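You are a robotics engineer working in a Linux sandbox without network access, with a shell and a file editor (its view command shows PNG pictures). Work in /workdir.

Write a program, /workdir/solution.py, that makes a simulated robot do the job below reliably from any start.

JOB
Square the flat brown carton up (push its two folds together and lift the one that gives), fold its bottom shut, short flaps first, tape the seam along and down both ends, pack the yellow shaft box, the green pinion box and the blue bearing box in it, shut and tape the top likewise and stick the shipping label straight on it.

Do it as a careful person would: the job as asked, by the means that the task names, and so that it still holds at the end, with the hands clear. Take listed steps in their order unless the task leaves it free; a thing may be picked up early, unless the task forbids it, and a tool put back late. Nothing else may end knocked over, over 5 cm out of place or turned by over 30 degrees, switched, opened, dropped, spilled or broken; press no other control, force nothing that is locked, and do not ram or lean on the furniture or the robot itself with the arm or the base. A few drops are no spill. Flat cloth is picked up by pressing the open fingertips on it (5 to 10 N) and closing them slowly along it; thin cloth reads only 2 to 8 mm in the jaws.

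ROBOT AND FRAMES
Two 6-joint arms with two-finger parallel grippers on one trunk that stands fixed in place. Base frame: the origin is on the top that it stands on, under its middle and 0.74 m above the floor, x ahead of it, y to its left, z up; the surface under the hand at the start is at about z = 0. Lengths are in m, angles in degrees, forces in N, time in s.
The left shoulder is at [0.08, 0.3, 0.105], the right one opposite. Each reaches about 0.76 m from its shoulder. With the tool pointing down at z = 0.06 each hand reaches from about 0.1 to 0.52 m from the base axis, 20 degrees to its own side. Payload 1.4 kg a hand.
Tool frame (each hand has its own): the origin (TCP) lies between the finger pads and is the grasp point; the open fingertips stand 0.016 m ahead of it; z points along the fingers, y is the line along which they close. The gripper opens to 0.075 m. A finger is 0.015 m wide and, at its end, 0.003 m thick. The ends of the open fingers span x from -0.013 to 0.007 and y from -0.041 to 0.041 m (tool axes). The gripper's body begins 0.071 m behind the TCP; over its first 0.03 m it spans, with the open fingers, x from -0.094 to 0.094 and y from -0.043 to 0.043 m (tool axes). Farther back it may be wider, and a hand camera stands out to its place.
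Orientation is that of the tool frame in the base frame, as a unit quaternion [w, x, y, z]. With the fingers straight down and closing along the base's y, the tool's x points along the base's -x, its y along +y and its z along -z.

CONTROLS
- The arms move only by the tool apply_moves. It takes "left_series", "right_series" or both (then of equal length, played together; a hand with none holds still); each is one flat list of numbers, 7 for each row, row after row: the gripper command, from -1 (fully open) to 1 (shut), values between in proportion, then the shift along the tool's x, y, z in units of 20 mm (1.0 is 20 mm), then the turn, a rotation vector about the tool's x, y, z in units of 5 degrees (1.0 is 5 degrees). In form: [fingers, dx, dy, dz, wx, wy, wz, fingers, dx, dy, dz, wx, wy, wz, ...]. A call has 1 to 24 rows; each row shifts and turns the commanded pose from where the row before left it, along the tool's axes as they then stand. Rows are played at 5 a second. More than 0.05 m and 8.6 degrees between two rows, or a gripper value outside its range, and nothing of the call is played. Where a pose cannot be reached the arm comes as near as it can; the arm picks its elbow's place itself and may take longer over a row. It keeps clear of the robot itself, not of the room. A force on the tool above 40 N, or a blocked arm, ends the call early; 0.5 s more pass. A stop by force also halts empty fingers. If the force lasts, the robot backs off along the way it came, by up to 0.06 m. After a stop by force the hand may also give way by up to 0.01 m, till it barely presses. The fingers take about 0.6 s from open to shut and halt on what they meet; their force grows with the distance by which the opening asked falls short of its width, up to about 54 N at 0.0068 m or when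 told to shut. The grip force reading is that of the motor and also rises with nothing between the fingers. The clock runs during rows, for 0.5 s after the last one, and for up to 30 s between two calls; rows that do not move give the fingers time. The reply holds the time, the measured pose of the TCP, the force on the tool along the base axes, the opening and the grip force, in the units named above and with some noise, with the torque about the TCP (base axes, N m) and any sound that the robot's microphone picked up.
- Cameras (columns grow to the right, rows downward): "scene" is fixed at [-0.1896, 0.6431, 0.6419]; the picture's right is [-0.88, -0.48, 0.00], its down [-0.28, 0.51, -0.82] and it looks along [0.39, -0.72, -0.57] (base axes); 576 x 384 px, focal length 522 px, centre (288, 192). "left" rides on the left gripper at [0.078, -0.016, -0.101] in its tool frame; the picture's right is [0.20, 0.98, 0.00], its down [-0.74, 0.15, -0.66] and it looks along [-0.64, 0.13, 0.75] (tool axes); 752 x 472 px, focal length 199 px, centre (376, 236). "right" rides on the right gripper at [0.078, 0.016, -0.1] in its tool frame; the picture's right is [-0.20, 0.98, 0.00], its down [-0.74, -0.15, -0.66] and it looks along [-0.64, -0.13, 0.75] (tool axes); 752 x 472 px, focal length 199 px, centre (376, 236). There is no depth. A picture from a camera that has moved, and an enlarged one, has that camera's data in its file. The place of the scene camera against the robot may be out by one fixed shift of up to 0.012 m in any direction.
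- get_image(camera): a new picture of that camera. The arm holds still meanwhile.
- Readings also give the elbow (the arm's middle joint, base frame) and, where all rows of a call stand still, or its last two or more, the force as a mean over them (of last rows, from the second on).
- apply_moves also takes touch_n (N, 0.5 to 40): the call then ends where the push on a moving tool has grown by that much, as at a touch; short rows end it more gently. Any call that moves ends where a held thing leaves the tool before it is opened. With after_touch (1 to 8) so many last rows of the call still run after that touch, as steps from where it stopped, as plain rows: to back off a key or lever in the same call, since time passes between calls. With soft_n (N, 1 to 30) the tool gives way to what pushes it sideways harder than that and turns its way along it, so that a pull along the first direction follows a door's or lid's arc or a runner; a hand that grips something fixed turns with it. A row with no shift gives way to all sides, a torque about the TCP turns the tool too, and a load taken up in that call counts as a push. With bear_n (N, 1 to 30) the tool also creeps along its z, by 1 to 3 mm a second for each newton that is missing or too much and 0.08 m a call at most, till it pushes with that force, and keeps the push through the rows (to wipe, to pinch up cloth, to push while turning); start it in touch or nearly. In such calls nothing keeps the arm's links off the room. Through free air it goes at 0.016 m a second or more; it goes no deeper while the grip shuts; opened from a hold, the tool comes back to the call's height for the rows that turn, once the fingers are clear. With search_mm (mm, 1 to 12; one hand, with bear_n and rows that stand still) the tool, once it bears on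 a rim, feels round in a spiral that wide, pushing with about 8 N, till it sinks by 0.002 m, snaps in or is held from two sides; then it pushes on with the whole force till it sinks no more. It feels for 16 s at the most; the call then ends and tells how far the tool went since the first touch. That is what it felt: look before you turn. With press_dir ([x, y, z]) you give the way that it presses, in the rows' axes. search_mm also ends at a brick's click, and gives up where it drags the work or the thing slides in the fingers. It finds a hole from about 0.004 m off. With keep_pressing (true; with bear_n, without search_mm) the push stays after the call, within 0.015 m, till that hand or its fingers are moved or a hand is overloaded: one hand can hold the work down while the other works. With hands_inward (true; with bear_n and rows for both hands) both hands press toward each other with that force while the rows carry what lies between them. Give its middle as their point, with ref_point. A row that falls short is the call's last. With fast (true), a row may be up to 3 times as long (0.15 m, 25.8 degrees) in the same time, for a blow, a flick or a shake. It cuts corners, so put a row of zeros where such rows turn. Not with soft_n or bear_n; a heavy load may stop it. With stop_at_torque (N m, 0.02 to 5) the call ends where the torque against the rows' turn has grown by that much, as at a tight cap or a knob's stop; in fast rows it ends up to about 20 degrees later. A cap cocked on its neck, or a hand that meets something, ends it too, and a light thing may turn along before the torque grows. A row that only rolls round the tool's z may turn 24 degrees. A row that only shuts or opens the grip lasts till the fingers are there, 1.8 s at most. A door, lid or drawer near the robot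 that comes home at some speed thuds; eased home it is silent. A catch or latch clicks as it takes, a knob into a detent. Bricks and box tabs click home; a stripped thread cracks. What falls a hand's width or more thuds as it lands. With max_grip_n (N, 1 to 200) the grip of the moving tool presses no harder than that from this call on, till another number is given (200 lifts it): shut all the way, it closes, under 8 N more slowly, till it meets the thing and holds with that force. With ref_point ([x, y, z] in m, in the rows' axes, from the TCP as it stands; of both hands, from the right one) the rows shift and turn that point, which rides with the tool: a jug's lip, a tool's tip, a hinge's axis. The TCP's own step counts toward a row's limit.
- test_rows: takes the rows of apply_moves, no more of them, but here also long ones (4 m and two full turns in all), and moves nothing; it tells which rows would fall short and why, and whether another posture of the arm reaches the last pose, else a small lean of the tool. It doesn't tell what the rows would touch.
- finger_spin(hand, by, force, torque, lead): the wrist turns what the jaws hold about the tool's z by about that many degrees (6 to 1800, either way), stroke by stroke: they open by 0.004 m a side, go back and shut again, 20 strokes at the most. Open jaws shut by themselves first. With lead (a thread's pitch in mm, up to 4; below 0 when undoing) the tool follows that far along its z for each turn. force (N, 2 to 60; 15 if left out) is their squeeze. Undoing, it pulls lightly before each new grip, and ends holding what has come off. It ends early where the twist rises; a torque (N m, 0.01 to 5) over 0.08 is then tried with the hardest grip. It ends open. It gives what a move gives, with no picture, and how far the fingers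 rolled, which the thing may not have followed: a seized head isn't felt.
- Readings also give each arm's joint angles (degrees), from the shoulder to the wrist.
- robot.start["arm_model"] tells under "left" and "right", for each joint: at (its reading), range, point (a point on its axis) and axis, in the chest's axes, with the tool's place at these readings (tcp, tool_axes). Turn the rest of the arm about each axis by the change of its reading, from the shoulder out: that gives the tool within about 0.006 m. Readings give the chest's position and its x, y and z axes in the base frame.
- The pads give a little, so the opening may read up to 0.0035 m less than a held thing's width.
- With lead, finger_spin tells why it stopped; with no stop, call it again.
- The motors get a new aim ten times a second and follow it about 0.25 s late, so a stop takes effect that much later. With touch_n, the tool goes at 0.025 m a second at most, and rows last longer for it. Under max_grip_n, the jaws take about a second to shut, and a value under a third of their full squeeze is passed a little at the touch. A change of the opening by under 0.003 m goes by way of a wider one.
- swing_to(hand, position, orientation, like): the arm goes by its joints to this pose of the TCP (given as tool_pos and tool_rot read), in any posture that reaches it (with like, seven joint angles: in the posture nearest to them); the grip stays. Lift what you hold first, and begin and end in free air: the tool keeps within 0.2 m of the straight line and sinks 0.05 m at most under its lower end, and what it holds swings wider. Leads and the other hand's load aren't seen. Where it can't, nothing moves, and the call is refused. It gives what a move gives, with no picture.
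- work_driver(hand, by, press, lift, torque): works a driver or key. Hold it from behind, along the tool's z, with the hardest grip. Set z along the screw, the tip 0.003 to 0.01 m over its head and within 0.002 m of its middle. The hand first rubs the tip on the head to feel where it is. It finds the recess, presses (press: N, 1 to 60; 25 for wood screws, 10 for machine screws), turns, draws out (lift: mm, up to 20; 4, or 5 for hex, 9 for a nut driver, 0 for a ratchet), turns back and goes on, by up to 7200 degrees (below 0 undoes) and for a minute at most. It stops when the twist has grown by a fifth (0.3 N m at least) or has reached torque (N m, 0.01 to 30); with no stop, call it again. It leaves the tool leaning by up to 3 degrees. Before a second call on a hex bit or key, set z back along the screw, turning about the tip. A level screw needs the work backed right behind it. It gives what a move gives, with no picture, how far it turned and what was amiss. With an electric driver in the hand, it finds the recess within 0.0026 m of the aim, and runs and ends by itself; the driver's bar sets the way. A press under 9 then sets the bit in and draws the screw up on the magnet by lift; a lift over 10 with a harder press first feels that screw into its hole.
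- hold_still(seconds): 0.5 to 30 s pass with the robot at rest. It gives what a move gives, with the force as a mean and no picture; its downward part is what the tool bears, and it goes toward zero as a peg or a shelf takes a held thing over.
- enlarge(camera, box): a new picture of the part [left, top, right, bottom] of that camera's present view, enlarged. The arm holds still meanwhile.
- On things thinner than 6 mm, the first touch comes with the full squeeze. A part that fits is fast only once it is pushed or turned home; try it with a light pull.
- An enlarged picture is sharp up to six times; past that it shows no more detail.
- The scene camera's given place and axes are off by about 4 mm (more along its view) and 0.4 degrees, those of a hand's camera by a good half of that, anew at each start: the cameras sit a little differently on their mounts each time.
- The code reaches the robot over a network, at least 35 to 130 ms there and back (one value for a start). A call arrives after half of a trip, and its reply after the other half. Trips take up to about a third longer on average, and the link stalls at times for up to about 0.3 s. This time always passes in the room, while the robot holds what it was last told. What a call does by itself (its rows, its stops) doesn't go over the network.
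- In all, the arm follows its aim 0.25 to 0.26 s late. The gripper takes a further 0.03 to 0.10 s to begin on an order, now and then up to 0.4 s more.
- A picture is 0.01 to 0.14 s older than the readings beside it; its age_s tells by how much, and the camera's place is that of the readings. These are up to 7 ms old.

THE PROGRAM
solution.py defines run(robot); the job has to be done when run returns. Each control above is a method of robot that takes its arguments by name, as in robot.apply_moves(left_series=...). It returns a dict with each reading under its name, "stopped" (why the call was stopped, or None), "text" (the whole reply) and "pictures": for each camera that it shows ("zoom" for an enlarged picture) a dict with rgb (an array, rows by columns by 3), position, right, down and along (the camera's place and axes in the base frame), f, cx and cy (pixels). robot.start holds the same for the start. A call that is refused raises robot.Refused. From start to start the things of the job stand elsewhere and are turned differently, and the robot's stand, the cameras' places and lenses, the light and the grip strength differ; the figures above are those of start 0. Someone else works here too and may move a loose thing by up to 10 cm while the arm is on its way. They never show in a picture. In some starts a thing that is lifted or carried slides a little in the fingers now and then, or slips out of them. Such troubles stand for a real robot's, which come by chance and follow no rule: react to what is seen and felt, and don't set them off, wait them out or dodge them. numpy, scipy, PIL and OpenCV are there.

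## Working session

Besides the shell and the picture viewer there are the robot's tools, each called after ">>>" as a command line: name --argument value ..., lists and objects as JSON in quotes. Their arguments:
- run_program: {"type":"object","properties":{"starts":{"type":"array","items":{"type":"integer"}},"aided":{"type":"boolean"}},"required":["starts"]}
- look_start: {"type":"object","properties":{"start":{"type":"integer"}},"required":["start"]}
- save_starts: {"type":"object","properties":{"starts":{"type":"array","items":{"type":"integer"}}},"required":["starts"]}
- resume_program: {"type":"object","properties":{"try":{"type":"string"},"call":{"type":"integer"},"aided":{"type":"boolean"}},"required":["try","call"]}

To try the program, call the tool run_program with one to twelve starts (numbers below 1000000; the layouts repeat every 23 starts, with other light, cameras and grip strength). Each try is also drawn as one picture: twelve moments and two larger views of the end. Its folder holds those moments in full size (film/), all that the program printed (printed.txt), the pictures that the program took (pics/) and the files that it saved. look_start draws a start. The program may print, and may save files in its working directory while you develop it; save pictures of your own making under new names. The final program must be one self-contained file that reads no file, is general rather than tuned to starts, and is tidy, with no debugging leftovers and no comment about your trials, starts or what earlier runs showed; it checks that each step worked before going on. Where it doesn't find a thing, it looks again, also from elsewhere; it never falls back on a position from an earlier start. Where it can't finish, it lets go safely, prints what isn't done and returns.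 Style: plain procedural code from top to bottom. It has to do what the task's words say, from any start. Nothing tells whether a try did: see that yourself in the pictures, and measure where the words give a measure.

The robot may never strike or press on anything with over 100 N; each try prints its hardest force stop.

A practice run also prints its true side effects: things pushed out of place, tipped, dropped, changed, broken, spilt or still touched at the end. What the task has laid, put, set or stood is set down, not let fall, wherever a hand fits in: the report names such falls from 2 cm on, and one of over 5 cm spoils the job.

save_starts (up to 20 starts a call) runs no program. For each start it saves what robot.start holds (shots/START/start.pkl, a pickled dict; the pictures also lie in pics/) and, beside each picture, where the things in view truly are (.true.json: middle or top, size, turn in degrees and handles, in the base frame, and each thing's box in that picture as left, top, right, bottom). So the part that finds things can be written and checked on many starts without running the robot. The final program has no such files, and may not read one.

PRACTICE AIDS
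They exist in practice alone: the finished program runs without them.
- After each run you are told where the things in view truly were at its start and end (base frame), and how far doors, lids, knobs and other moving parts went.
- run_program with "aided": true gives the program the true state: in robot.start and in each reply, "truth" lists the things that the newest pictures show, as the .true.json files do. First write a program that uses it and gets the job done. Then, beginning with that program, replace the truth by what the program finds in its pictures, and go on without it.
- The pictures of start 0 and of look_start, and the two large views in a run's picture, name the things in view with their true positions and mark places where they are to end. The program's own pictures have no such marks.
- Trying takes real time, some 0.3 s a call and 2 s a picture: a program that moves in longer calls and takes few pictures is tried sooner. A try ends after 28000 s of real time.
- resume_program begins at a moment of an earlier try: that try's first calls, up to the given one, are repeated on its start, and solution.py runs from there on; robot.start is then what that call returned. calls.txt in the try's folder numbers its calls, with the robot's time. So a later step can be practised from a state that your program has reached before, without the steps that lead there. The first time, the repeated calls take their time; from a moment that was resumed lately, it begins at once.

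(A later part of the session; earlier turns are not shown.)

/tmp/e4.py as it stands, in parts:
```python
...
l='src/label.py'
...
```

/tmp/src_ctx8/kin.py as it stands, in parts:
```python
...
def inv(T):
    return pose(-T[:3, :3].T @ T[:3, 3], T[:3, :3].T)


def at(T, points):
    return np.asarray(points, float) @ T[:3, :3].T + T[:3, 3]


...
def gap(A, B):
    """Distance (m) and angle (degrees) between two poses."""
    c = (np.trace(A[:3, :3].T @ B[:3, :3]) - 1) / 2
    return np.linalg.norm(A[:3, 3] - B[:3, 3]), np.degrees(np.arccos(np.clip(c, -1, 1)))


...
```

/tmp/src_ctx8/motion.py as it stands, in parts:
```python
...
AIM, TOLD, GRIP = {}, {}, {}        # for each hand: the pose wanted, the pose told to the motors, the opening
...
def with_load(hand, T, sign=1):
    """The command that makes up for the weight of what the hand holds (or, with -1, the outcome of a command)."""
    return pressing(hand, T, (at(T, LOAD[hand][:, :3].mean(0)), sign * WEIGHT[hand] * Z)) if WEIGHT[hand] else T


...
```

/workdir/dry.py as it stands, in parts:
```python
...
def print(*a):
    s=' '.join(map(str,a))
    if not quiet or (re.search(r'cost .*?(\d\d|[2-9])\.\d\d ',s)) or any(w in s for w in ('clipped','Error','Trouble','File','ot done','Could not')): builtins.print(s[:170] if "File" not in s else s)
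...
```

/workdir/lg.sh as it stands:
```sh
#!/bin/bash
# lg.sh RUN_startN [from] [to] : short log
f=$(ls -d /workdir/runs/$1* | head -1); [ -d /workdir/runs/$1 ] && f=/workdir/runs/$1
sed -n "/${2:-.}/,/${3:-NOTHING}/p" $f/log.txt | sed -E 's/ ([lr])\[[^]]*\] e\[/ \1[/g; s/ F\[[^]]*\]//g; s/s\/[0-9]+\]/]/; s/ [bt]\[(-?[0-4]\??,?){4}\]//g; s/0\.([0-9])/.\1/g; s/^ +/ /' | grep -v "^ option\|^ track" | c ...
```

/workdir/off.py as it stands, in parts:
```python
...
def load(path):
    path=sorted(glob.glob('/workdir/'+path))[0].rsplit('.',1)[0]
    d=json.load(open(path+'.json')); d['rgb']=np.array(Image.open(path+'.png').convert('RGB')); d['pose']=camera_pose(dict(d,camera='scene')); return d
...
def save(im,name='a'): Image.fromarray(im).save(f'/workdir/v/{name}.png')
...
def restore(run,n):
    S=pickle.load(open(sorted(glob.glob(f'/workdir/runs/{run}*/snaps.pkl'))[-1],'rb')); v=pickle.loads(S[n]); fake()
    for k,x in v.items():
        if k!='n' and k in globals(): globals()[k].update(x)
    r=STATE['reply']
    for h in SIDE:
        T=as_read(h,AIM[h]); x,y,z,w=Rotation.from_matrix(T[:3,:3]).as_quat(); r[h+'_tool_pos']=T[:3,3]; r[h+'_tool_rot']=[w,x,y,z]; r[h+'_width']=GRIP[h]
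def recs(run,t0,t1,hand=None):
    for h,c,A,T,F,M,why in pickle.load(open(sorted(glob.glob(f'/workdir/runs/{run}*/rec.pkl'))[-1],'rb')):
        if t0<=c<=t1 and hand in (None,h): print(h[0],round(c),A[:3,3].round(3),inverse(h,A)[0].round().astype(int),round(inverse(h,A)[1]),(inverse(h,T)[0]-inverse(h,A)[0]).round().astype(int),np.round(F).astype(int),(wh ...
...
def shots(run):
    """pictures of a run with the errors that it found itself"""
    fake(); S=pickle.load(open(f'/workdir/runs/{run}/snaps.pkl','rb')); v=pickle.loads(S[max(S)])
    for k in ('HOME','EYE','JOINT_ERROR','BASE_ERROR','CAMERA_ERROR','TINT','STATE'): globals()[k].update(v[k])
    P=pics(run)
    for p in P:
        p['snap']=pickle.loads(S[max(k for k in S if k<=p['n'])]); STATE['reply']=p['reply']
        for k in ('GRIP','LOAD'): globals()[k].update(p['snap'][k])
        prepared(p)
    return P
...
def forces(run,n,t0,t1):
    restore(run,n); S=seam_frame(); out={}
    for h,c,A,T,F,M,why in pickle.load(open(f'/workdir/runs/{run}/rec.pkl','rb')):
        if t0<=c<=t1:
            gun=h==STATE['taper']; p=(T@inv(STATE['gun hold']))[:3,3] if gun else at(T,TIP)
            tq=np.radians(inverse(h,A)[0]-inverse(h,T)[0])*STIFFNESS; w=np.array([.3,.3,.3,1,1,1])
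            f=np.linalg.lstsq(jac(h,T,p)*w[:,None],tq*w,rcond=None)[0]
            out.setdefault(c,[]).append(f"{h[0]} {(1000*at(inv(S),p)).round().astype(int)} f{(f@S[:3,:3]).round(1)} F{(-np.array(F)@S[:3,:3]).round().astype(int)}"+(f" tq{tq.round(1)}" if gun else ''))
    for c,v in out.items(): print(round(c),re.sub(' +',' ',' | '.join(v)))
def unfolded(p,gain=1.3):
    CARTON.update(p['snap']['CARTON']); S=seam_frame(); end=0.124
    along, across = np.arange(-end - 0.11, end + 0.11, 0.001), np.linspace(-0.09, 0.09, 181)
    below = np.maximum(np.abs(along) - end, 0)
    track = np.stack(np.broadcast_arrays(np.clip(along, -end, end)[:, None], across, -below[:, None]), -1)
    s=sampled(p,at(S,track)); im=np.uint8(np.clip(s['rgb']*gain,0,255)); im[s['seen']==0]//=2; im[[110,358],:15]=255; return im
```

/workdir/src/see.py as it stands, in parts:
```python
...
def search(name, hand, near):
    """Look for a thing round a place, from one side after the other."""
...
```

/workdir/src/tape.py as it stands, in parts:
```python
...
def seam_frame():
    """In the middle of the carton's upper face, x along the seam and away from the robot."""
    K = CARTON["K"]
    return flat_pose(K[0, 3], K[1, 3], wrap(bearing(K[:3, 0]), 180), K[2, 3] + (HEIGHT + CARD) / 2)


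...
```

>>> run_program --starts '[8,17,1,3,5,6]' --aided true

```text
start 8: the program ran to its end; ended at 921 s after 576 calls; force stops 0; side effects: none; picture: runs/064_start8/film.png
truly, at the start (base frame, m): flat brown carton middle [0.235, 0.155, 0.002], turned 90.0 degrees; yellow shaft box middle [0.077, -0.152, 0.017], turned -17.0 degrees; flat brown carton inside top [0.28, 0.155, 0.089], turned 90.0 degrees; green pinion box middle [0.214, -0.155, 0.015], turned -161.0 degrees; blue bearing box middle [0.182, -0.001, 0.01], turned -172.0 degrees; shipping label middle [0.092, 0.55, 0.075], turned 90.0 degrees; flat brown carton back bottom flap middle [0.329, 0.325, 0.012], turned to 0.0 degrees (shut 90.0, open 0.0); flat brown carton front bottom flap middle [0.329, 0.155, 0.002], turned to 0.0 degrees (shut 90.0, open 0.0); flat brown carton back wall middle [0.235, 0.325, 0.012], turned to 178.0 degrees (shut 90.0, open 0.0); flat brown carton left bottom flap middle [0.325, 0.12, 0.009], turned to 0.0 degrees (shut 90.0, open 0.0); flat brown carton left wall middle [0.235, 0.12, 0.009], turned to 2.0 degrees (shut 90.0, open 0.0); flat brown carton back top flap middle [0.141, 0.325, 0.012], turned to 0.0 degrees (shut 90.0, open 0.0); flat brown carton front top flap middle [0.141, 0.155, 0.002], turned to 0.0 degrees (shut 90.0, open 0.0); flat brown carton left top flap middle [0.145, 0.12, 0.009], turned to 0.0 degrees (shut 90.0, open 0.0); red tape gun middle [0.28, 0.636, 0.029], turned -82.0 degrees; label feeder middle [0.059, 0.55, 0.038], turned 90.0 degrees
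truly, at the end (base frame, m): flat brown carton middle [0.294, -0.089, 0.124], turned 91.0 degrees; flat brown carton inside top [0.248, -0.003, 0.122], turned 91.0 degrees; shipping label middle [0.346, -0.049, 0.142], turned -89.0 degrees; flat brown carton back wall middle [0.291, 0.085, 0.123], turned to 91.0 degrees (shut 90.0, open 0.0); flat brown carton front top flap middle [0.344, -0.045, 0.123], turned to 90.2 degrees (shut 90.0, open 0.0); flat brown carton back top flap middle [0.343, 0.042, 0.124], turned to 90.0 degrees (shut 90.0, open 0.0); flat brown carton back bottom flap middle [0.241, 0.041, 0.124], turned to 89.9 degrees (shut 90.0, open 0.0); flat brown carton front bottom flap middle [0.242, -0.046, 0.123], turned to 90.0 degrees (shut 90.0, open 0.0); flat brown carton left top flap middle [0.339, -0.003, 0.045], turned to 89.9 degrees (shut 90.0, open 0.0); flat brown carton left wall middle [0.292, -0.004, 0.002], turned to 89.0 degrees (shut 90.0, open 0.0); flat brown carton right top flap middle [0.339, 0.001, 0.202], turned to 90.1 degrees (shut 90.0, open 0.0); flat brown carton right wall middle [0.292, 0.0, 0.245], turned to 89.0 degrees (shut 90.0, open 0.0)
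truly, parts that move: flat brown carton back bottom flap turns from 90 (shut) to 0 (open) degrees: 0 at the start, 0 to 90.3 on the way, 89.9 at the end; flat brown carton front bottom flap turns from 90 (shut) to 0 (open) degrees: 0 at the start, 0 to 90.3 on the way, 90 at the end; flat brown carton back wall turns from 90 (shut) to 0 (open) degrees: 178 at the start, 45 to 178 on the way, 91 at the end; flat brown carton left bottom flap turns from 90 (shut) to 0 (open) degrees: 0 at the start, 0 to 143.1 on the way, 89.7 at the end; flat brown carton left wall turns from 90 (shut) to 0 (open) degrees: 2 at the start, 2 to 135 on the way, 89 at the end; flat brown carton back top flap turns from 90 (shut) to 0 (open) degrees: 0 at the start, -0.9 to 90.3 on the way, 90 at the end; flat brown carton front top flap turns from 90 (shut) to 0 (open) degrees: 0 at the start, -2.9 to 90.3 on the way, 90.2 at the end; flat brown carton left top flap turns from 90 (shut) to 0 (open) degrees: 0 at the start, -0.1 to 128.4 on the way, 89.9 at the end

start 17: the program ran to its end; ended at 1289 s after 783 calls; force stops 0; side effects: none; picture: runs/064_start17/film.png
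truly, at the start (base frame, m): yellow shaft box middle [0.15, -0.211, 0.017], turned 100.0 degrees; flat brown carton inside top [0.23, 0.155, 0.089], turned 90.0 degrees; green pinion box middle [0.253, -0.086, 0.015], turned 151.0 degrees; blue bearing box middle [0.152, -0.046, 0.01], turned 171.0 degrees; shipping label middle [0.042, 0.55, 0.075], turned 90.0 degrees; flat brown carton back bottom flap middle [0.279, 0.325, 0.012], turned to 0.0 degrees (shut 90.0, open 0.0); flat brown carton front bottom flap middle [0.279, 0.155, 0.002], turned to 0.0 degrees (shut 90.0, open 0.0); flat brown carton back wall middle [0.185, 0.325, 0.012], turned to 178.0 degrees (shut 90.0, open 0.0); flat brown carton left bottom flap middle [0.275, 0.12, 0.009], turned to 0.0 degrees (shut 90.0, open 0.0); flat brown carton left wall middle [0.185, 0.12, 0.009], turned to 2.0 degrees (shut 90.0, open 0.0); flat brown carton back top flap middle [0.091, 0.325, 0.012], turned to 0.0 degrees (shut 90.0, open 0.0); flat brown carton front top flap middle [0.091, 0.155, 0.002], turned to 0.0 degrees (shut 90.0, open 0.0); flat brown carton left top flap middle [0.095, 0.12, 0.009], turned to 0.0 degrees (shut 90.0, open 0.0); red tape gun middle [0.23, 0.636, 0.029], turned -82.0 degrees
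truly, at the end (base frame, m): flat brown carton middle [0.293, -0.09, 0.124], turned -92.0 degrees; flat brown carton inside top [0.251, -0.002, 0.125], turned -92.0 degrees; shipping label middle [0.347, -0.044, 0.132], turned -91.0 degrees; flat brown carton back wall middle [0.298, 0.084, 0.124], turned to 89.4 degrees (shut 90.0, open 0.0); flat brown carton front top flap middle [0.345, -0.048, 0.124], turned to 90.2 degrees (shut 90.0, open 0.0); flat brown carton back top flap middle [0.347, 0.039, 0.123], turned to 90.0 degrees (shut 90.0, open 0.0); flat brown carton back bottom flap middle [0.246, 0.042, 0.123], turned to 89.9 degrees (shut 90.0, open 0.0); flat brown carton front bottom flap middle [0.243, -0.046, 0.124], turned to 90.0 degrees (shut 90.0, open 0.0); flat brown carton left top flap middle [0.342, -0.003, 0.045], turned to 90.0 degrees (shut 90.0, open 0.0); flat brown carton left wall middle [0.295, -0.002, 0.002], turned to 90.6 degrees (shut 90.0, open 0.0); flat brown carton right top flap middle [0.342, -0.006, 0.202], turned to 90.0 degrees (shut 90.0, open 0.0); flat brown carton right wall middle [0.295, -0.004, 0.245], turned to 90.6 degrees (shut 90.0, open 0.0); red tape gun middle [0.209, 0.585, 0.029], turned -83.0 degrees
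truly, parts that move: flat brown carton back bottom flap turns from 90 (shut) to 0 (open) degrees: 0 at the start, -1.5 to 90.3 on the way, 89.9 at the end; flat brown carton front bottom flap turns from 90 (shut) to 0 (open) degrees: 0 at the start, -1.5 to 90.3 on the way, 90 at the end; flat brown carton back wall turns from 90 (shut) to 0 (open) degrees: 178 at the start, 45 to 178 on the way, 89.4 at the end; flat brown carton left bottom flap turns from 90 (shut) to 0 (open) degrees: 0 at the start, 0 to 148.6 on the way, 89.8 at the end; flat brown carton left wall turns from 90 (shut) to 0 (open) degrees: 2 at the start, 2 to 135 on the way, 90.6 at the end; flat brown carton back top flap turns from 90 (shut) to 0 (open) degrees: 0 at the start, -1.4 to 90.3 on the way, 90 at the end; flat brown carton front top flap turns from 90 (shut) to 0 (open) degrees: 0 at the start, 0 to 90.3 on the way, 90.2 at the end; flat brown carton left top flap turns from 90 (shut) to 0 (open) degrees: 0 at the start, -0.1 to 126 on the way, 90 at the end

start 1: the program ran to its end; ended at 1821 s after 1050 calls; force stops 0; side effects: none; picture: runs/064_start1/film.png
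truly, at the start (base frame, m): flat brown carton middle [0.185, 0.155, 0.002], turned 90.0 degrees; yellow shaft box middle [0.191, -0.235, 0.017], turned -6.0 degrees; flat brown carton inside top [0.23, 0.155, 0.089], turned 90.0 degrees; green pinion box middle [0.192, -0.072, 0.015], turned 5.0 degrees; blue bearing box middle [0.334, -0.095, 0.01], turned -155.0 degrees; shipping label middle [0.042, 0.55, 0.075], turned 90.0 degrees; flat brown carton back bottom flap middle [0.279, 0.325, 0.012], turned to 0.0 degrees (shut 90.0, open 0.0); flat brown carton front bottom flap middle [0.279, 0.155, 0.002], turned to 0.0 degrees (shut 90.0, open 0.0); flat brown carton back wall middle [0.185, 0.325, 0.012], turned to 178.0 degrees (shut 90.0, open 0.0); flat brown carton left bottom flap middle [0.275, 0.12, 0.009], turned to 0.0 degrees (shut 90.0, open 0.0); flat brown carton left wall middle [0.185, 0.12, 0.009], turned to 2.0 degrees (shut 90.0, open 0.0); flat brown carton back top flap middle [0.091, 0.325, 0.012], turned to 0.0 degrees (shut 90.0, open 0.0); flat brown carton front top flap middle [0.091, 0.155, 0.002], turned to 0.0 degrees (shut 90.0, open 0.0); red tape gun middle [0.23, 0.636, 0.029], turned -82.0 degrees; flat brown carton left top flap middle [0.095, 0.12, 0.009], turned to 0.0 degrees (shut 90.0, open 0.0)
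truly, at the end (base frame, m): flat brown carton middle [0.286, -0.077, 0.052], turned -156.0 degrees; shipping label middle [0.042, 0.55, 0.075], turned 90.0 degrees; flat brown carton back top flap middle [0.233, 0.042, 0.103], turned to 90.1 degrees (shut 90.0, open 0.0); flat brown carton front top flap middle [0.268, -0.038, 0.103], turned to 90.3 degrees (shut 90.0, open 0.0); flat brown carton left top flap middle [0.323, 0.034, 0.099], turned to 90.0 degrees (shut 90.0, open 0.0); flat brown carton right top flap middle [0.179, -0.03, 0.099], turned to 90.0 degrees (shut 90.0, open 0.0); flat brown carton back wall middle [0.216, 0.082, 0.052], turned to 89.8 degrees (shut 90.0, open 0.0); flat brown carton left wall middle [0.362, 0.052, 0.052], turned to 90.2 degrees (shut 90.0, open 0.0)
truly, parts that move: flat brown carton back bottom flap turns from 90 (shut) to 0 (open) degrees: 0 at the start, 0 to 90.3 on the way, 90 at the end; flat brown carton front bottom flap turns from 90 (shut) to 0 (open) degrees: 0 at the start, 0 to 90.3 on the way, 90 at the end; flat brown carton back wall turns from 90 (shut) to 0 (open) degrees: 178 at the start, 45 to 178 on the way, 89.8 at the end; flat brown carton left bottom flap turns from 90 (shut) to 0 (open) degrees: 0 at the start, 0 to 146.7 on the way, 89.8 at the end; flat brown carton left wall turns from 90 (shut) to 0 (open) degrees: 2 at the start, 2 to 135 on the way, 90.2 at the end; flat brown carton back top flap turns from 90 (shut) to 0 (open) degrees: 0 at the start, -1.4 to 90.3 on the way, 90.1 at the end; flat brown carton front top flap turns from 90 (shut) to 0 (open) degrees: 0 at the start, 0 to 90.3 on the way, 90.3 at the end; flat brown carton left top flap turns from 90 (shut) to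 0 (open) degrees: 0 at the start, 0 to 124.4 on the way, 90 at the end

start 3: the program ran to its end; ended at 1187 s after 721 calls; force stops 0; side effects: none; picture: runs/064_start3/film.png
truly, at the start (base frame, m): flat brown carton middle [0.235, 0.205, 0.002], turned 90.0 degrees; yellow shaft box middle [0.204, -0.114, 0.017], turned -123.0 degrees; flat brown carton inside top [0.28, 0.205, 0.089], turned 90.0 degrees; green pinion box middle [0.093, -0.133, 0.015], turned -151.0 degrees; blue bearing box middle [0.205, 0.026, 0.01], turned -106.0 degrees; shipping label middle [0.092, 0.6, 0.075], turned 90.0 degrees; flat brown carton back bottom flap middle [0.329, 0.375, 0.012], turned to 0.0 degrees (shut 90.0, open 0.0); flat brown carton front bottom flap middle [0.329, 0.205, 0.002], turned to 0.0 degrees (shut 90.0, open 0.0); flat brown carton left bottom flap middle [0.325, 0.17, 0.009], turned to 0.0 degrees (shut 90.0, open 0.0); flat brown carton back wall middle [0.235, 0.375, 0.012], turned to 178.0 degrees (shut 90.0, open 0.0); flat brown carton left wall middle [0.235, 0.17, 0.009], turned to 2.0 degrees (shut 90.0, open 0.0); flat brown carton back top flap middle [0.141, 0.375, 0.012], turned to 0.0 degrees (shut 90.0, open 0.0); flat brown carton front top flap middle [0.141, 0.205, 0.002], turned to 0.0 degrees (shut 90.0, open 0.0); flat brown carton left top flap middle [0.145, 0.17, 0.009], turned to 0.0 degrees (shut 90.0, open 0.0); red tape gun middle [0.28, 0.686, 0.029], turned -82.0 degrees
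truly, at the end (base frame, m): flat brown carton middle [0.277, -0.086, 0.052], turned -175.0 degrees; shipping label middle [0.267, -0.041, 0.105], turned -82.0 degrees; flat brown carton back wall middle [0.26, 0.087, 0.053], turned to 90.6 degrees (shut 90.0, open 0.0); flat brown carton front top flap middle [0.273, -0.043, 0.103], turned to 90.2 degrees (shut 90.0, open 0.0); flat brown carton back top flap middle [0.264, 0.044, 0.103], turned to 90.0 degrees (shut 90.0, open 0.0); flat brown carton front bottom flap middle [0.273, -0.043, 0.002], turned to 90.0 degrees (shut 90.0, open 0.0); flat brown carton back bottom flap middle [0.264, 0.044, 0.002], turned to 89.9 degrees (shut 90.0, open 0.0); flat brown carton left top flap middle [0.347, 0.007, 0.099], turned to 90.0 degrees (shut 90.0, open 0.0); flat brown carton left wall middle [0.39, 0.012, 0.052], turned to 89.4 degrees (shut 90.0, open 0.0); flat brown carton right top flap middle [0.19, -0.007, 0.099], turned to 90.0 degrees (shut 90.0, open 0.0); flat brown carton right wall middle [0.147, -0.011, 0.053], turned to 89.4 degrees (shut 90.0, open 0.0)
truly, parts that move: flat brown carton back bottom flap turns from 90 (shut) to 0 (open) degrees: 0 at the start, -0.8 to 90.3 on the way, 89.9 at the end; flat brown carton front bottom flap turns from 90 (shut) to 0 (open) degrees: 0 at the start, -0.4 to 90.3 on the way, 90 at the end; flat brown carton left bottom flap turns from 90 (shut) to 0 (open) degrees: 0 at the start, 0 to 148.1 on the way, 89.7 at the end; flat brown carton back wall turns from 90 (shut) to 0 (open) degrees: 178 at the start, 45 to 178 on the way, 90.6 at the end; flat brown carton left wall turns from 90 (shut) to 0 (open) degrees: 2 at the start, 2 to 135 on the way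, 89.4 at the end; flat brown carton back top flap turns from 90 (shut) to 0 (open) degrees: 0 at the start, -2.2 to 90.3 on the way, 90 at the end; flat brown carton front top flap turns from 90 (shut) to 0 (open) degrees: 0 at the start, -1.5 to 90.3 on the way, 90.2 at the end; flat brown carton left top flap turns from 90 (shut) to 0 (open) degrees: 0 at the start, -1 to 124.6 on the way, 90 at the end

start 5: the program ran to its end; ended at 777 s after 446 calls; force stops 0; side effects: spares gun is still touched; picture: runs/064_start5/film.png
truly, at the start (base frame, m): flat brown carton middle [0.316, 0.24, 0.002], turned 101.0 degrees; yellow shaft box middle [0.191, 0.015, 0.017], turned -5.0 degrees; flat brown carton inside top [0.359, 0.249, 0.089], turned 101.0 degrees; green pinion box middle [0.181, -0.083, 0.015], turned -57.0 degrees; blue bearing box middle [0.326, -0.017, 0.01], turned 109.0 degrees; shipping label middle [0.085, 0.606, 0.075], turned 89.0 degrees; flat brown carton front bottom flap middle [0.408, 0.258, 0.002], turned to 0.0 degrees (shut 90.0, open 0.0); flat brown carton left bottom flap middle [0.411, 0.223, 0.009], turned to 0.0 degrees (shut 90.0, open 0.0); flat brown carton left wall middle [0.322, 0.206, 0.009], turned to 2.0 degrees (shut 90.0, open 0.0); flat brown carton back bottom flap middle [0.374, 0.425, 0.012], turned to 0.0 degrees (shut 90.0, open 0.0); flat brown carton back wall middle [0.282, 0.407, 0.012], turned to 178.0 degrees (shut 90.0, open 0.0); flat brown carton front top flap middle [0.224, 0.222, 0.002], turned to 0.0 degrees (shut 90.0, open 0.0); flat brown carton left top flap middle [0.234, 0.188, 0.009], turned to 0.0 degrees (shut 90.0, open 0.0); flat brown carton back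 top flap middle [0.19, 0.388, 0.012], turned to 0.0 degrees (shut 90.0, open 0.0); red tape gun middle [0.264, 0.67, 0.029], turned -90.0 degrees
truly, at the end (base frame, m): flat brown carton middle [0.288, -0.082, 0.137], turned 27.0 degrees; flat brown carton inside top [0.249, -0.004, 0.181], turned 27.0 degrees; blue bearing box middle [0.291, -0.193, 0.01], turned 180.0 degrees; shipping label middle [0.085, 0.606, 0.075], turned 89.0 degrees; red tape gun middle [0.072, -0.073, 0.287], turned 171.0 degrees; flat brown carton left bottom flap middle [0.182, -0.04, 0.183], turned to 90.0 degrees (shut 90.0, open 0.0); flat brown carton left wall middle [0.143, -0.058, 0.137], turned to 87.8 degrees (shut 90.0, open 0.0); flat brown carton front bottom flap middle [0.268, -0.043, 0.187], turned to 90.2 degrees (shut 90.0, open 0.0); flat brown carton back bottom flap middle [0.235, 0.037, 0.187], turned to 90.1 degrees (shut 90.0, open 0.0); flat brown carton back wall middle [0.215, 0.076, 0.137], turned to 92.2 degrees (shut 90.0, open 0.0); flat brown carton left top flap middle [0.143, -0.057, 0.047], turned to 1.0 degrees (shut 90.0, open 0.0); flat brown carton right bottom flap middle [0.321, 0.034, 0.183], turned to 90.0 degrees (shut 90.0, open 0.0); flat brown carton front top flap middle [0.288, -0.082, 0.043], turned to 0.5 degrees (shut 90.0, open 0.0); flat brown carton right wall middle [0.36, 0.052, 0.137], turned to 87.8 degrees (shut 90.0, open 0.0); flat brown carton right top flap middle [0.361, 0.052, 0.047], turned to -0.0 degrees (shut 90.0, open 0.0)
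truly, parts that move: flat brown carton front bottom flap turns from 90 (shut) to 0 (open) degrees: 0 at the start, -1.5 to 90.3 on the way, 90.2 at the end; flat brown carton left bottom flap turns from 90 (shut) to 0 (open) degrees: 0 at the start, 0 to 143.4 on the way, 90 at the end; flat brown carton left wall turns from 90 (shut) to 0 (open) degrees: 2 at the start, 2 to 135 on the way, 87.8 at the end; flat brown carton back bottom flap turns from 90 (shut) to 0 (open) degrees: 0 at the start, -1.4 to 90.3 on the way, 90.1 at the end; flat brown carton back wall turns from 90 (shut) to 0 (open) degrees: 178 at the start, 45 to 178 on the way, 92.2 at the end; flat brown carton front top flap turns from 90 (shut) to 0 (open) degrees: 0 at the start, -3.2 to 3.8 on the way, 0.5 at the end; flat brown carton left top flap turns from 90 (shut) to 0 (open) degrees: 0 at the start, 0 to 1.7 on the way, 1 at the end; flat brown carton back top flap turns from 90 (shut) to 0 (open) degrees: 0 at the start, -1.5 to 1.1 on the way, -0.6 at the end

start 6: the program ran to its end; ended at 918 s after 560 calls; force stops 0; side effects: none; picture: runs/064_start6/film.png
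truly, at the start (base frame, m): flat brown carton middle [0.219, 0.107, 0.002], turned 89.0 degrees; yellow shaft box middle [0.152, -0.094, 0.017], turned 153.0 degrees; flat brown carton inside top [0.264, 0.106, 0.089], turned 89.0 degrees; green pinion box middle [0.323, -0.15, 0.015], turned -67.0 degrees; blue bearing box middle [0.321, -0.063, 0.01], turned 118.0 degrees; shipping label middle [0.042, 0.5, 0.075], turned 90.0 degrees; flat brown carton back bottom flap middle [0.315, 0.275, 0.012], turned to 0.0 degrees (shut 90.0, open 0.0); flat brown carton back wall middle [0.222, 0.276, 0.012], turned to 178.0 degrees (shut 90.0, open 0.0); flat brown carton front bottom flap middle [0.313, 0.105, 0.002], turned to 0.0 degrees (shut 90.0, open 0.0); flat brown carton left bottom flap middle [0.309, 0.07, 0.009], turned to 0.0 degrees (shut 90.0, open 0.0); flat brown carton back top flap middle [0.128, 0.278, 0.012], turned to 0.0 degrees (shut 90.0, open 0.0); flat brown carton left wall middle [0.219, 0.071, 0.009], turned to 2.0 degrees (shut 90.0, open 0.0); red tape gun middle [0.23, 0.586, 0.029], turned -82.0 degrees; flat brown carton front top flap middle [0.126, 0.108, 0.002], turned to 0.0 degrees (shut 90.0, open 0.0); flat brown carton left top flap middle [0.129, 0.073, 0.009], turned to 0.0 degrees (shut 90.0, open 0.0); label feeder middle [0.009, 0.5, 0.038], turned 90.0 degrees
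truly, at the end (base frame, m): flat brown carton middle [0.292, -0.088, 0.124], turned 90.0 degrees; flat brown carton inside top [0.249, -0.001, 0.123], turned 90.0 degrees; shipping label middle [0.346, -0.046, 0.131], turned -91.0 degrees; flat brown carton back wall middle [0.295, 0.085, 0.124], turned to 90.4 degrees (shut 90.0, open 0.0); flat brown carton front top flap middle [0.344, -0.046, 0.123], turned to 89.9 degrees (shut 90.0, open 0.0); flat brown carton back top flap middle [0.345, 0.041, 0.124], turned to 89.9 degrees (shut 90.0, open 0.0); flat brown carton back bottom flap middle [0.244, 0.043, 0.124], turned to 89.9 degrees (shut 90.0, open 0.0); flat brown carton front bottom flap middle [0.242, -0.044, 0.123], turned to 90.0 degrees (shut 90.0, open 0.0); flat brown carton left top flap middle [0.341, -0.003, 0.045], turned to 89.7 degrees (shut 90.0, open 0.0); flat brown carton left wall middle [0.294, -0.002, 0.002], turned to 89.6 degrees (shut 90.0, open 0.0); flat brown carton right top flap middle [0.341, -0.002, 0.202], turned to 89.7 degrees (shut 90.0, open 0.0); flat brown carton right wall middle [0.294, 0.0, 0.245], turned to 89.6 degrees (shut 90.0, open 0.0); red tape gun middle [0.213, 0.58, 0.029], turned -80.0 degrees
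truly, parts that move: flat brown carton back bottom flap turns from 90 (shut) to 0 (open) degrees: 0 at the start, -0.1 to 90.3 on the way, 89.9 at the end; flat brown carton back wall turns from 90 (shut) to 0 (open) degrees: 178 at the start, 45 to 178 on the way, 90.4 at the end; flat brown carton front bottom flap turns from 90 (shut) to 0 (open) degrees: 0 at the start, 0 to 90.3 on the way, 90 at the end; flat brown carton left bottom flap turns from 90 (shut) to 0 (open) degrees: 0 at the start, 0 to 147.8 on the way, 89.7 at the end; flat brown carton back top flap turns from 90 (shut) to 0 (open) degrees: 0 at the start, -1 to 90.3 on the way, 89.9 at the end; flat brown carton left wall turns from 90 (shut) to 0 (open) degrees: 2 at the start, 2 to 135 on the way, 89.6 at the end; flat brown carton front top flap turns from 90 (shut) to 0 (open) degrees: 0 at the start, -1.4 to 90 on the way, 89.9 at the end; flat brown carton left top flap turns from 90 (shut) to 0 (open) degrees: 0 at the start, 0 to 127.2 on the way, 89.7 at the end
```

```bash
cd /workdir; cat > sum.sh <<'E'
#!/bin/bash
# sum.sh RUN : troubles of each start
for d in /workdir/runs/$1*; do echo "## $(basename $d)"; W=${W:-110} ./lg.sh $(basename $d) | grep "stayed \.\(0[2-9]\|[1-9]\)\|Could\|label seen\|stop:\|clipped\| at [a-z_<]*.*:[0-9]\| tape [#.]\|Error\|File\|Done\|Not done\|TEXT" | sed -E 's/#{12,}/#+/g; s/stopped in row [0-9]+ //; s/; the commanded.*//' | uniq -c | sed 's/^ *1 //; s/^ *//' | tr '\n' ';' | cut -c1-${C:-1100}; echo; done
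E
chmod +x sum.sh; ./sum.sh 064
```

```text
## 064_start1
tape ..................................................#+;tape #+;tape ####..#+..............;stop: (left hand): the held thing left the tool;2  tape #+.........;Could not tape the top: the tape does not cover the seam.;at tape_seam:1921;tape #+..............;2  tape #+.........;Could not tape the top: the tape does not cover the seam.;at tape_seam:1921;tape #+..............;2  tape #+.........;Could not tape the top: the tape does not cover the seam.;at tape_seam:1921;Not done: tape the top, stick the label on;

## 064_start17
tape ..............##.####..###.##.............................................................;tape #####.....#+;2  tape #+;label seen [101.  46.] [ 77. 101.] .0 7847;Done.;

## 064_start3
tape #####.........#+;tape ..........#+;tape #+;stop: (left hand): the arm was blocked;tape #+..#.................#+;tape #+;label seen [101.  44.] [101.  77.] .0 7934;Done.;

## 064_start5
4  stop: (left hand): the arm was blocked;Could not tape the bottom: the roller has run off the seam.;at tape_seam:1916 with_gun:1883 lay_tape:1855 roll:1824;2  stop: (left hand): the arm was blocked;tape .......................................................#+..#+;3  stop: (left hand): the arm was blocked;Could not tape the bottom: the roller has run off the seam.;at tape_seam:1916 with_gun:1883 lay_tape:1855 roll:1824;3  stop: (left hand): the arm was blocked;tape ##########......#+;3  stop: (left hand): the arm was blocked;Could not tape the bottom: the left arm met something on its way.;at tape_seam:1916 with_gun:1883 <lambda>:1916 travel:609;Not done: tape the bottom, stand it upright, pack the boxes, fold the top shut, tape the top, stick the label ;

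## 064_start6
tape ................#.................................#+;2  tape #+;label seen [105.  43.] [103.  78.] 2.4 7987;Done.;

## 064_start8
Could not set the small boxes aside: the hand can't get at the yellow shaft box.;at clear_the_middle:1566 set_aside:1560 move_box:1536 pick_box:1482 choose_hold:1474;tape #+..............;tape #+.#########;tape #+;label seen [98. 40.] [ 80. 102.] .0 8030;Done.;
```

```bash
cd /workdir && cat > tl.sh <<'E'
#!/bin/bash
# tl.sh RUN_startN k : the k-th tape pass
./lg.sh $1 | awk -v k=$2 '/hold:/{if(!on){n++; on=1}} /tape laid|trouble/{on=0} on&&n==k' | grep "^#\|hold:\|stop" | sed -E 's/^#[0-9]+ d//; s/ err//; s/-0/0/g; s/rip, rip/rip/; s/ \| K.* b\[/ b[/; s/stopped in row [0-9]+ //; s/; the comm.*//' | tr '\n' ';'; echo
E
chmod +x tl.sh; ./tl.sh 064_start17 1; echo; ./tl.sh 064_start6 1; echo; ./tl.sh 064_start1 3; echo; ./tl.sh 064_start3 1; echo;  ./tl.sh 064_start5 1; ./lg.sh 064_start5 | grep -m1 -A4 "fold the bottom shut"; grep -h calibration runs/064*/log.txt
```

```text
[593] hold: r[39 57 83] 23d b[90,90,90,90];[1 6 -3] a77[-6 -35 -9] K[ 9 -12] 4 ;[7 3 -4] a78[-5 -36 -8] K[ 9 -12] 4 ;[15 4 -6] a80[-7 -36 -8] K[ 9 -12] 4 ;[19 0 -5] a79[-9 -36 -8] K[ 9 -12] 4 ;[19 -3 1] a79[-9 -36 -7] K[ 9 -12] 4 ;[19 2 -6] a79[-9 -36 -8] K[ 9 -12] 4 ;[20 0 -4] a78[-9 -36 -8] K[ 9 -12] 4 ;[55 -2 3] a82[-4 -36 -6] K[ 9 -12] 4 ;[22 -4 5] a78[-6 -37 -6] K[ 9 -12] 4 ;[23 -2 4] a78[-6 -36 -4] K[ 9 -12] 4 ;[13 1 3] a78[-7 -36 -4] K[ 9 -12] 4 ;[615] hold: r[10 35 67] 16d w.0084 b[90,90,90,53];[13 2 3] a77[-6 -36 -4] K[ 9 -12] 4 ;[1 4 2] a67[-10 -36 -3] K[ 9 -12] 4 ;[-38 21 1] a47[-15 -35 -3] K[ 9 -12] 4 ;[12 -5 -2] a40[-9 -36 -1] K[ 9 -13] 4 ;[13 -4 0] a35[-8 -36 -1] K[ 9 -13] 4 ;[15 -2 -2] a33[-7 -36 -2] K[ 9 -13] 4 ;[14 -2 2] a29[-7 -35 -1]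 K[ 9 -13] 4 ;[11 -1 4] a26[-4 -34 -3] K[ 9 -12] 4 ;[10 0 8] a26[-2 -34 -2] K[ 9 -12] 4 ;[9 1 2] a44[-2 -34 -4] K[ 9 -13] 4 ;[11 0 3] a52[-1 -35 -4] K[ 9 -13] 4 ;[13 0 5] a59[-1 -34 -5] K[ 9 -13] 4 ;[15 -1 8] a65[-1 -34 -4] K[ 9 -13] 4 ;[12 0 2] a66[-5 -34 -4] K[ 9 -13] 4 ;[12 2 5] a59[-7 -36 -4] K[ 9 -13] 4 ;

[338] hold: r[34 54 75] 21d b[90,89,90,90];[4 2 -4] a77[-11 2 -11] K[13 -15] 7 ;[11 -1 -5] a78[-10 1 -10] K[13 -15] 7 ;[18 1 -9] a79[-12 2 -9] K[13 -15] 7 ;[20 -3 -2] a77[-13 2 -8] K[13 -15] 7 ;[20 -4 2] a77[-13 2 -7] K[13 -15] 7 ;[20 2 -4] a77[-14 2 -8] K[13 -15] 7 ;[21 1 -3] a77[-14 2 -8] K[13 -15] 7 ;[49 -1 5] a81[-12 2 -8] K[13 -15] 7 ;[25 -5 7] a77[-11 2 -8] K[13 -15] 7 ;[26 -3 5] a78[-10 1 -6] K[13 -15] 7 ;[21 3 4] a78[-10 2 -5] K[13 -15] 7 ;[359] hold: r[5 30 66] 15d w.0088 b[90,90,90,90];[19 0 3] a78[-10 2 -4] K[12 -15] 7 ;[19 4 2] a69[-9 2 -3] K[12 -15] 7 ;[16 3 1] a54[-9 2 -2] K[12 -15] 7 rip;[15 3 0] a40[-10 2 0] K[12 -15] 7 rip;[19 1 -2] a36[-9 2 -1] K[12 -15] 7 ;[20 -1 -6] a33[-8 1 -2] K[12 -15] 7 ;[20 -1 -1] a30[-8 2 -1] K[12 -15] 7 ;[13 5 -1] a26[-5 4 -1] K[12 -15] 8 rip;[13 3 3] a26[-4 4 -1] K[12 -15] 8 rip;[13 0 -2] a44[-4 3 -4] K[12 -15] 8 snap;[18 -3 1] a45[-7 2 -3] K[12 -15] 8 ;[20 -1 -3] a58[-5 4 -4] K[12 -15] 8 ;

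[810] hold: r[41 58 70] 20d b[90?,90?,90?,90?] t[90,90,90,90];[3 2 1] a77[-3 3 -1] K[1 -4] 1 ;[3 -1 3] a77[-3 2 -1] K[1 -4] 1 ;[7 0 3] a77[-5 2 0] K[1 -4] 1 rip;[8 0 3] a77[-6 3 0] K[1 -4] 1 ;[7 -2 9] a77[-5 3 1] K[1 -4] 1 rip;[9 1 1] a77[-6 3 0] K[1 -4] 1 rip;[47 2 4] a82[-3 2 0] K[1 -4] 1 ;[15 1 -2] a78[-2 2 0] K[1 -4] 1 ;[17 4 -3] a78[-3 2 1] K[1 -4] 1 rip;[12 3 -4] a78[-4 2 2] K[1 -4] 1 ;[830] hold: r[8 34 50] 13d b[90?,90?,90?,90?] t[90,90,90,90];[8 3 -4] a77[-3 2 3] K[1 -4] 1 rip;[5 0 -4] a68[-4 1 2] K[1 -4] 1 rip;[6 -2 -3] a54[-4 1 1] K[1 -4] 1 rip;[17 -4 -10] a42[-2 0 0] K[1 -4] 1 rip;[14 -3 -16] a37[-2 0 -1] K[1 -4] 1 ;[9 -1 -8] a33[-2 -1 -1] K[1 -4] 1 ;[9 -2 -2] a29[-2 -1 -1] K[1 -4] 1 ;[-2 4 -2] a25[1 1 -1] K[1 -4] 1 rip;[-3 2 2] a25[1 1 0] K[1 -4] 1 rip, snap, rip;[-2 0 -5] a43[1 1 -2] K[1 -4] 1 ;[-2 1 -4] a50[1 1 -1] K[1 -4] 1 snap;[8 -4 -2] a53[-2 0 -1] K[1 -4] 1 ;[9 -1 -7] a58[-1 1 -1] K[1 -4] 1 ;

[369] hold: r[38 55 82] 23d b[90,90,90,90];[1 4 -1] a77[-8 5 -11] K[9 -6] 2 ;[8 0 -1] a78[-8 5 -10] K[9 -6] 2 ;[20 4 -5] a80[-10 5 -9] K[9 -6] 2 ;[21 0 -4] a78[-11 5 -9] K[9 -6] 2 ;[21 -2 2] a77[-10 4 -9] K[9 -6] 2 rip;[22 3 -4] a77[-11 5 -9] K[9 -6] 2 ;[22 1 -5] a77[-11 5 -9] K[9 -6] 2 ;[41 -2 5] a80[-10 4 -8] K[9 -6] 2 ;[23 -4 7] a77[-8 4 -8] K[9 -6] 2 ;[21 -1 5] a77[-7 4 -6] K[9 -6] 2 snap, rip;[18 -1 4] a77[-9 5 -5] K[9 -6] 2 rip;[390] hold: r[9 30 65] 15d w.0085 b[90,90,90,90];[17 0 4] a78[-8 4 -5] K[9 -6] 2 rip;[16 2 2] a68[-9 3 -4] K[9 -6] 2 rip;[16 1 1] a54[-10 2 -2] K[9 -6] 2 rip;[17 -1 -1] a40[-11 1 -1] K[9 -6] 2 rip;[17 -1 -1] a35[-10 1 -1] K[9 -6] 2 ;[19 0 -4] a33[-9 0 -2] K[9 -6] 2 ;[18 -1 0] a29[-10 1 -2] K[9 -6] 2 ;[13 2 0] a26[-5 3 -1] K[9 -6] 2 rip;[12 1 5] a26[-6 3 -2] K[9 -6] 2 rip;[12 -1 1] a44[-5 3 -4] K[9 -6] 2 ;[13 -1 2] a51[-5 3 -4] K[9 -6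] 2 snap;[17 -2 2] a53[-9 1 -4] K[9 -6] 2 ;[19 1 0] a58[-7 2 -5] K[9 -6] 2 ;

[359] hold: r[38 62 81] 23d b[90,89,90,90]; stop: (left hand): the arm was blocked;[16 17 -35] a81[-5 10 -12] K[15 2] 6 ; stop: (left hand): the arm was blocked;[16 19 -36] a81[-5 11 -12] K[14 0] 7 ;
== call 210: fold the bottom shut
 saw tape gun left [.217 .539] .92 err [ 1 11] .6
 stop: stopped in row 21 (left hand): the arm was blocked; the commanded pose is now the measured one
 stop: stopped in row 18 (left hand): the arm was blocked; the commanded pose is now the measured one
[359] hold: r[38 62 81] 23d | K[.258 .006 .136] yaw32 up-z~0 c90 b[90,89,90,90]
   calibration 6584 0.71 [-0.3  0.1  0.  -2.7  2.4 -2.7] [ 0.2  0.1  0.  -2.8 -0.7 -1.9]
   calibration 5094 0.84 [ 0.3  0.   0.  -2.  -1.5  3.4] [-0.3  0.   0.  -0.6  0.9 -2. ]
   calibration 4707 0.79 [-0.1  0.1  0.1  3.6  1.1  4.5] [ 0.   0.1  0.  -0.3  2.4 -0.3]
   calibration 5799 0.76 [-0.1  0.   0.   5.  -0.7 -1.2] [-0.2  0.1  0.1  1.5 -0.1 -2.3]
   calibration 5014 0.83 [ 0.1  0.1  0.1 -0.2 -0.7 -1.7] [-0.1  0.2  0.1 -0.2  0.1  2.8]
   calibration 6057 0.76 [ 0.3  0.   0.   0.6 -2.3 -2.1] [-0.2  0.   0.  -2.2  0.7 -0.8]
```

```bash
cd /workdir && cat > /tmp/a.py <<'E'
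exec(open('off.py').read())
restore('064_start5',215); recs('064_start5',335,364,'left')
for s,t in ((6,338),(3,369),(5,359)):
    run=f'064_start{s}'; n=[int(l.split()[0]) for l in open(f'runs/{run}/calls.txt') if l[0].isdigit() and float(l.split()[1])<t+0.6][-1]; forces(run,n,t-5,t+1)
ims=[]
P=shots('064_start1'); idx=[i for i,p in enumerate(P) if p['tag']=='tape laid']
for i in (idx[17],idx[19],idx[24]): ims.append(unfolded(P[i])[250:]); print(at(inv(seam_frame()),P[i]['pose'][:3,3]))
P=shots('064_start8'); idx=[i for i,p in enumerate(P) if p['tag']=='tape laid']
for i in (idx[3],idx[5],idx[10]): ims.append(unfolded(P[i])[250:]); print(at(inv(seam_frame()),P[i]['pose'][:3,3]))
save(np.hstack(ims))
E
python3 /tmp/a.py;  ./tl.sh 064_start8 1 | cut -c560-
```

```text
l 336 [0.222 0.654 0.112] [70 30 67 78  1 21] 9 [ 0  1  0 -1  0  0] [ 1  6 -2] 
l 347 [0.344 0.125 0.625] [-47 -18  69  12  34  33] 32 [0 0 0 0 0 0] [ 1  1 -4] stopped in row 21 (left hand):
l 352 [ 0.11  -0.083  0.334] [-102  -22  116   -1   41    9] 45 [0 0 0 0 0 0] [ 0  0 -2] stopped in row 18 (left hand):
l 353 [ 0.11  -0.076  0.372] [-102  -24  116   -6   41   11] 45 [ 0  1  0 -1 -1  0] [ 1  1 -6] 
l 361 [ 0.123 -0.072  0.31 ] [-99 -26 124  -5  38  10] 48 [0 0 0 0 0 0] [ 0  0 -3] stopped in row 3 (left hand): 
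335 r [81 -1 75] f[ 1.3 0.4 -1.8] F[-1 0 -1]
338 r [82 2 2] f[ -0.4 -0.5 -16.4] F[ -3 0 -14]
366 r [81 0 75] f[ 1.4 0.4 -1.4] F[-1 0 -2]
369 r [77 0 1] f[ 0.5 0.1 -17. ] F[ -2 -1 -16]
355 r [87 1 72] f[-0.7 -0.1 0.1] F[-1 0 -2]
359 r [83 3 0] f[ -1.3 -1.4 -15.3] F[ -3 -3 -15]
[-0.1716 -0.3759  0.3161]
[0.1843 0.1377 0.1626]
[0.0831 0.4802 0.1955]
[0.2323 0.1309 0.1221]
[0.2045 0.353  0.2275]
[ 0.092  -0.4515  0.6777]
```

View /workdir/v/a.png

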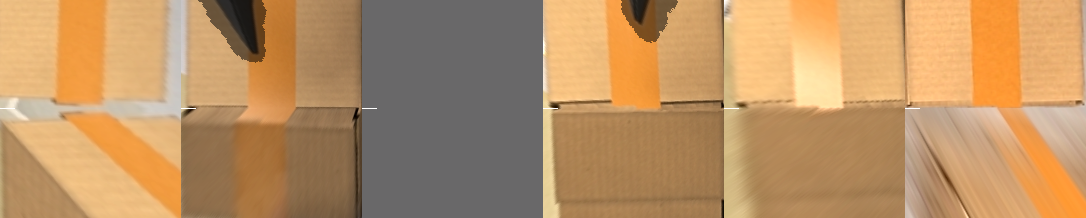

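```bash
cd /workdir && sed -i 's/\/hold:\//\/\\] hold:\//' tl.sh; ./tl.sh 064_start8 1 | cut -c500-1000; cat > /tmp/a.py <<'E'
exec(open('off.py').read())
for run in ('064_start5','064_start3','064_start1','064_start8'):
    S=pickle.load(open(f'runs/{run}/snaps.pkl','rb')); calls={int(l.split()[0]):float(l.split()[1]) for l in open(f'runs/{run}/calls.txt') if l[0].isdigit()}
    R=[r for r in pickle.load(open(f'runs/{run}/rec.pkl','rb')) if r[0]=='left']; ok=[]; bad=[]
    for i,(h,c,A,T,F,M,why) in enumerate(R):
        n=min(calls,key=lambda k:abs(calls[k]-c))
        if n-1 not in S or not pickle.loads(S[n-1])['WEIGHT']['left']: continue
        restore(run,n-1); before=R[i-1][3]
        if why: bad.append(f"{c:.0f} row{re.search(r'row (.d+)'.replace('.d',chr(92)+'d'),why).group(1)} dur{c-calls[n-1]:.1f} lag0 {1000*gap(with_load(h,AIM[h]),before)[0]:.0f} moved{((T-before)[:3,3]*1000).round().astype(int)} F{np.round(F).astype(int)}")
        else: d,a=gap(with_load(h,A),T); ok.append((round(1000*d),round(a),round(np.linalg.norm(F))))
    print(run,sorted(ok)[-10:]); print(re.sub(' +',' ','\n'.join(bad[:13])))
E
python3 /tmp/a.py; grep -h "blocked" runs/064_start5/printed.txt runs/064_start5/calls.txt | head -2 | cut -c1-300
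```

```text
-11 -7 -10] K[ 5 -14] 6 rip;[360] hold: r[9 30 67] 15d w.0082 b[90,90,90,90];[12 0 7] a78[-10 -7 -9] K[ 5 -14] 6 rip;[10 3 5] a69[-9 -6 -6] K[ 5 -14] 6 rip;[9 3 3] a55[-9 -6 -4] K[ 5 -14] 6 rip;[4 5 2] a39[-10 -4 -2] K[ 5 -14] 6 rip;[5 3 2] a34[-9 -4 -2] K[ 5 -14] 6 ;[12 0 -5] a33[-8 -4 -2] K[ 5 -14] 6 ;[11 0 0] a29[-8 -5 -2] K[ 5 -14] 6 ;[7 2 1] a26[-5 -3 -3] K[ 5 -14] 6 ;[6 2 4] a26[-4 -3 -3] K[ 5 -14] 6 ;[6 0 -2] a44[-4 -4 -4] K[ 5 -14] 6 ;[7 0 0] a52[-3 -4 -5] K[ 5 -14] 6 snap;[9 -1 0] a53[-6
064_start5 [(37, 9, 5), (38, 8, 5), (38, 8, 6), (38, 8, 6), (38, 8, 7), (38, 8, 8), (39, 8, 5), (40, 8, 7), (41, 8, 9), (42, 9, 8)]
347 row21 dur5.3 lag0 781 moved[ 120 -532 522] F[ 1 1 -4]
352 row18 dur4.9 lag0 37 moved[-233 -209 -293] F[ 0 0 -2]
361 row3 dur1.8 lag0 37 moved[ 16 9 -59] F[ 0 0 -3]
365 row14 dur3.9 lag0 31 moved[ 1 2 -1] F[ 0 -2 -2]
447 row16 dur4.3 lag0 803 moved[-124 -738 227] F[ 0 0 -2]
456 row3 dur1.7 lag0 40 moved[ 14 7 -58] F[ 0 0 -3]
587 row17 dur4.5 lag0 793 moved[-116 -726 227] F[ 0 0 -4]
596 row3 dur1.7 lag0 38 moved[ 12 7 -60] F[ 0 0 -3]
600 row12 dur3.7 lag0 33 moved[ 2 2 -2] F[-1 0 -4]
653 row17 dur4.5 lag0 705 moved[ 134 -590 291] F[-1 0 -3]
657 row16 dur4.4 lag0 31 moved[-258 -141 -63] F[ 0 0 -3]
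666 row3 dur1.7 lag0 38 moved[ 13 7 -60] F[ 1 0 -4]
771 row18 dur4.7 lag0 724 moved[ 118 -610 303] F[ 1 -1 -3]
064_start3 [(40, 8, 8), (41, 8, 8), (42, 8, 6), (42, 8, 8), (42, 8, 8), (43, 8, 5), (43, 8, 8), (43, 8, 9), (43, 9, 8), (44, 8, 6)]
904 row22 dur5.5 lag0 783 moved[ 138 -567 495] F[ 0 -1 -3]Traceback (most recent call last):
  File "/tmp/a.py", line 8, in <module>
    restore(run,n-1); before=R[i-1][3]
    ~~~~~~~^^^^^^^^^
  File "<string>", line 42, in restore
KeyError: 795
```

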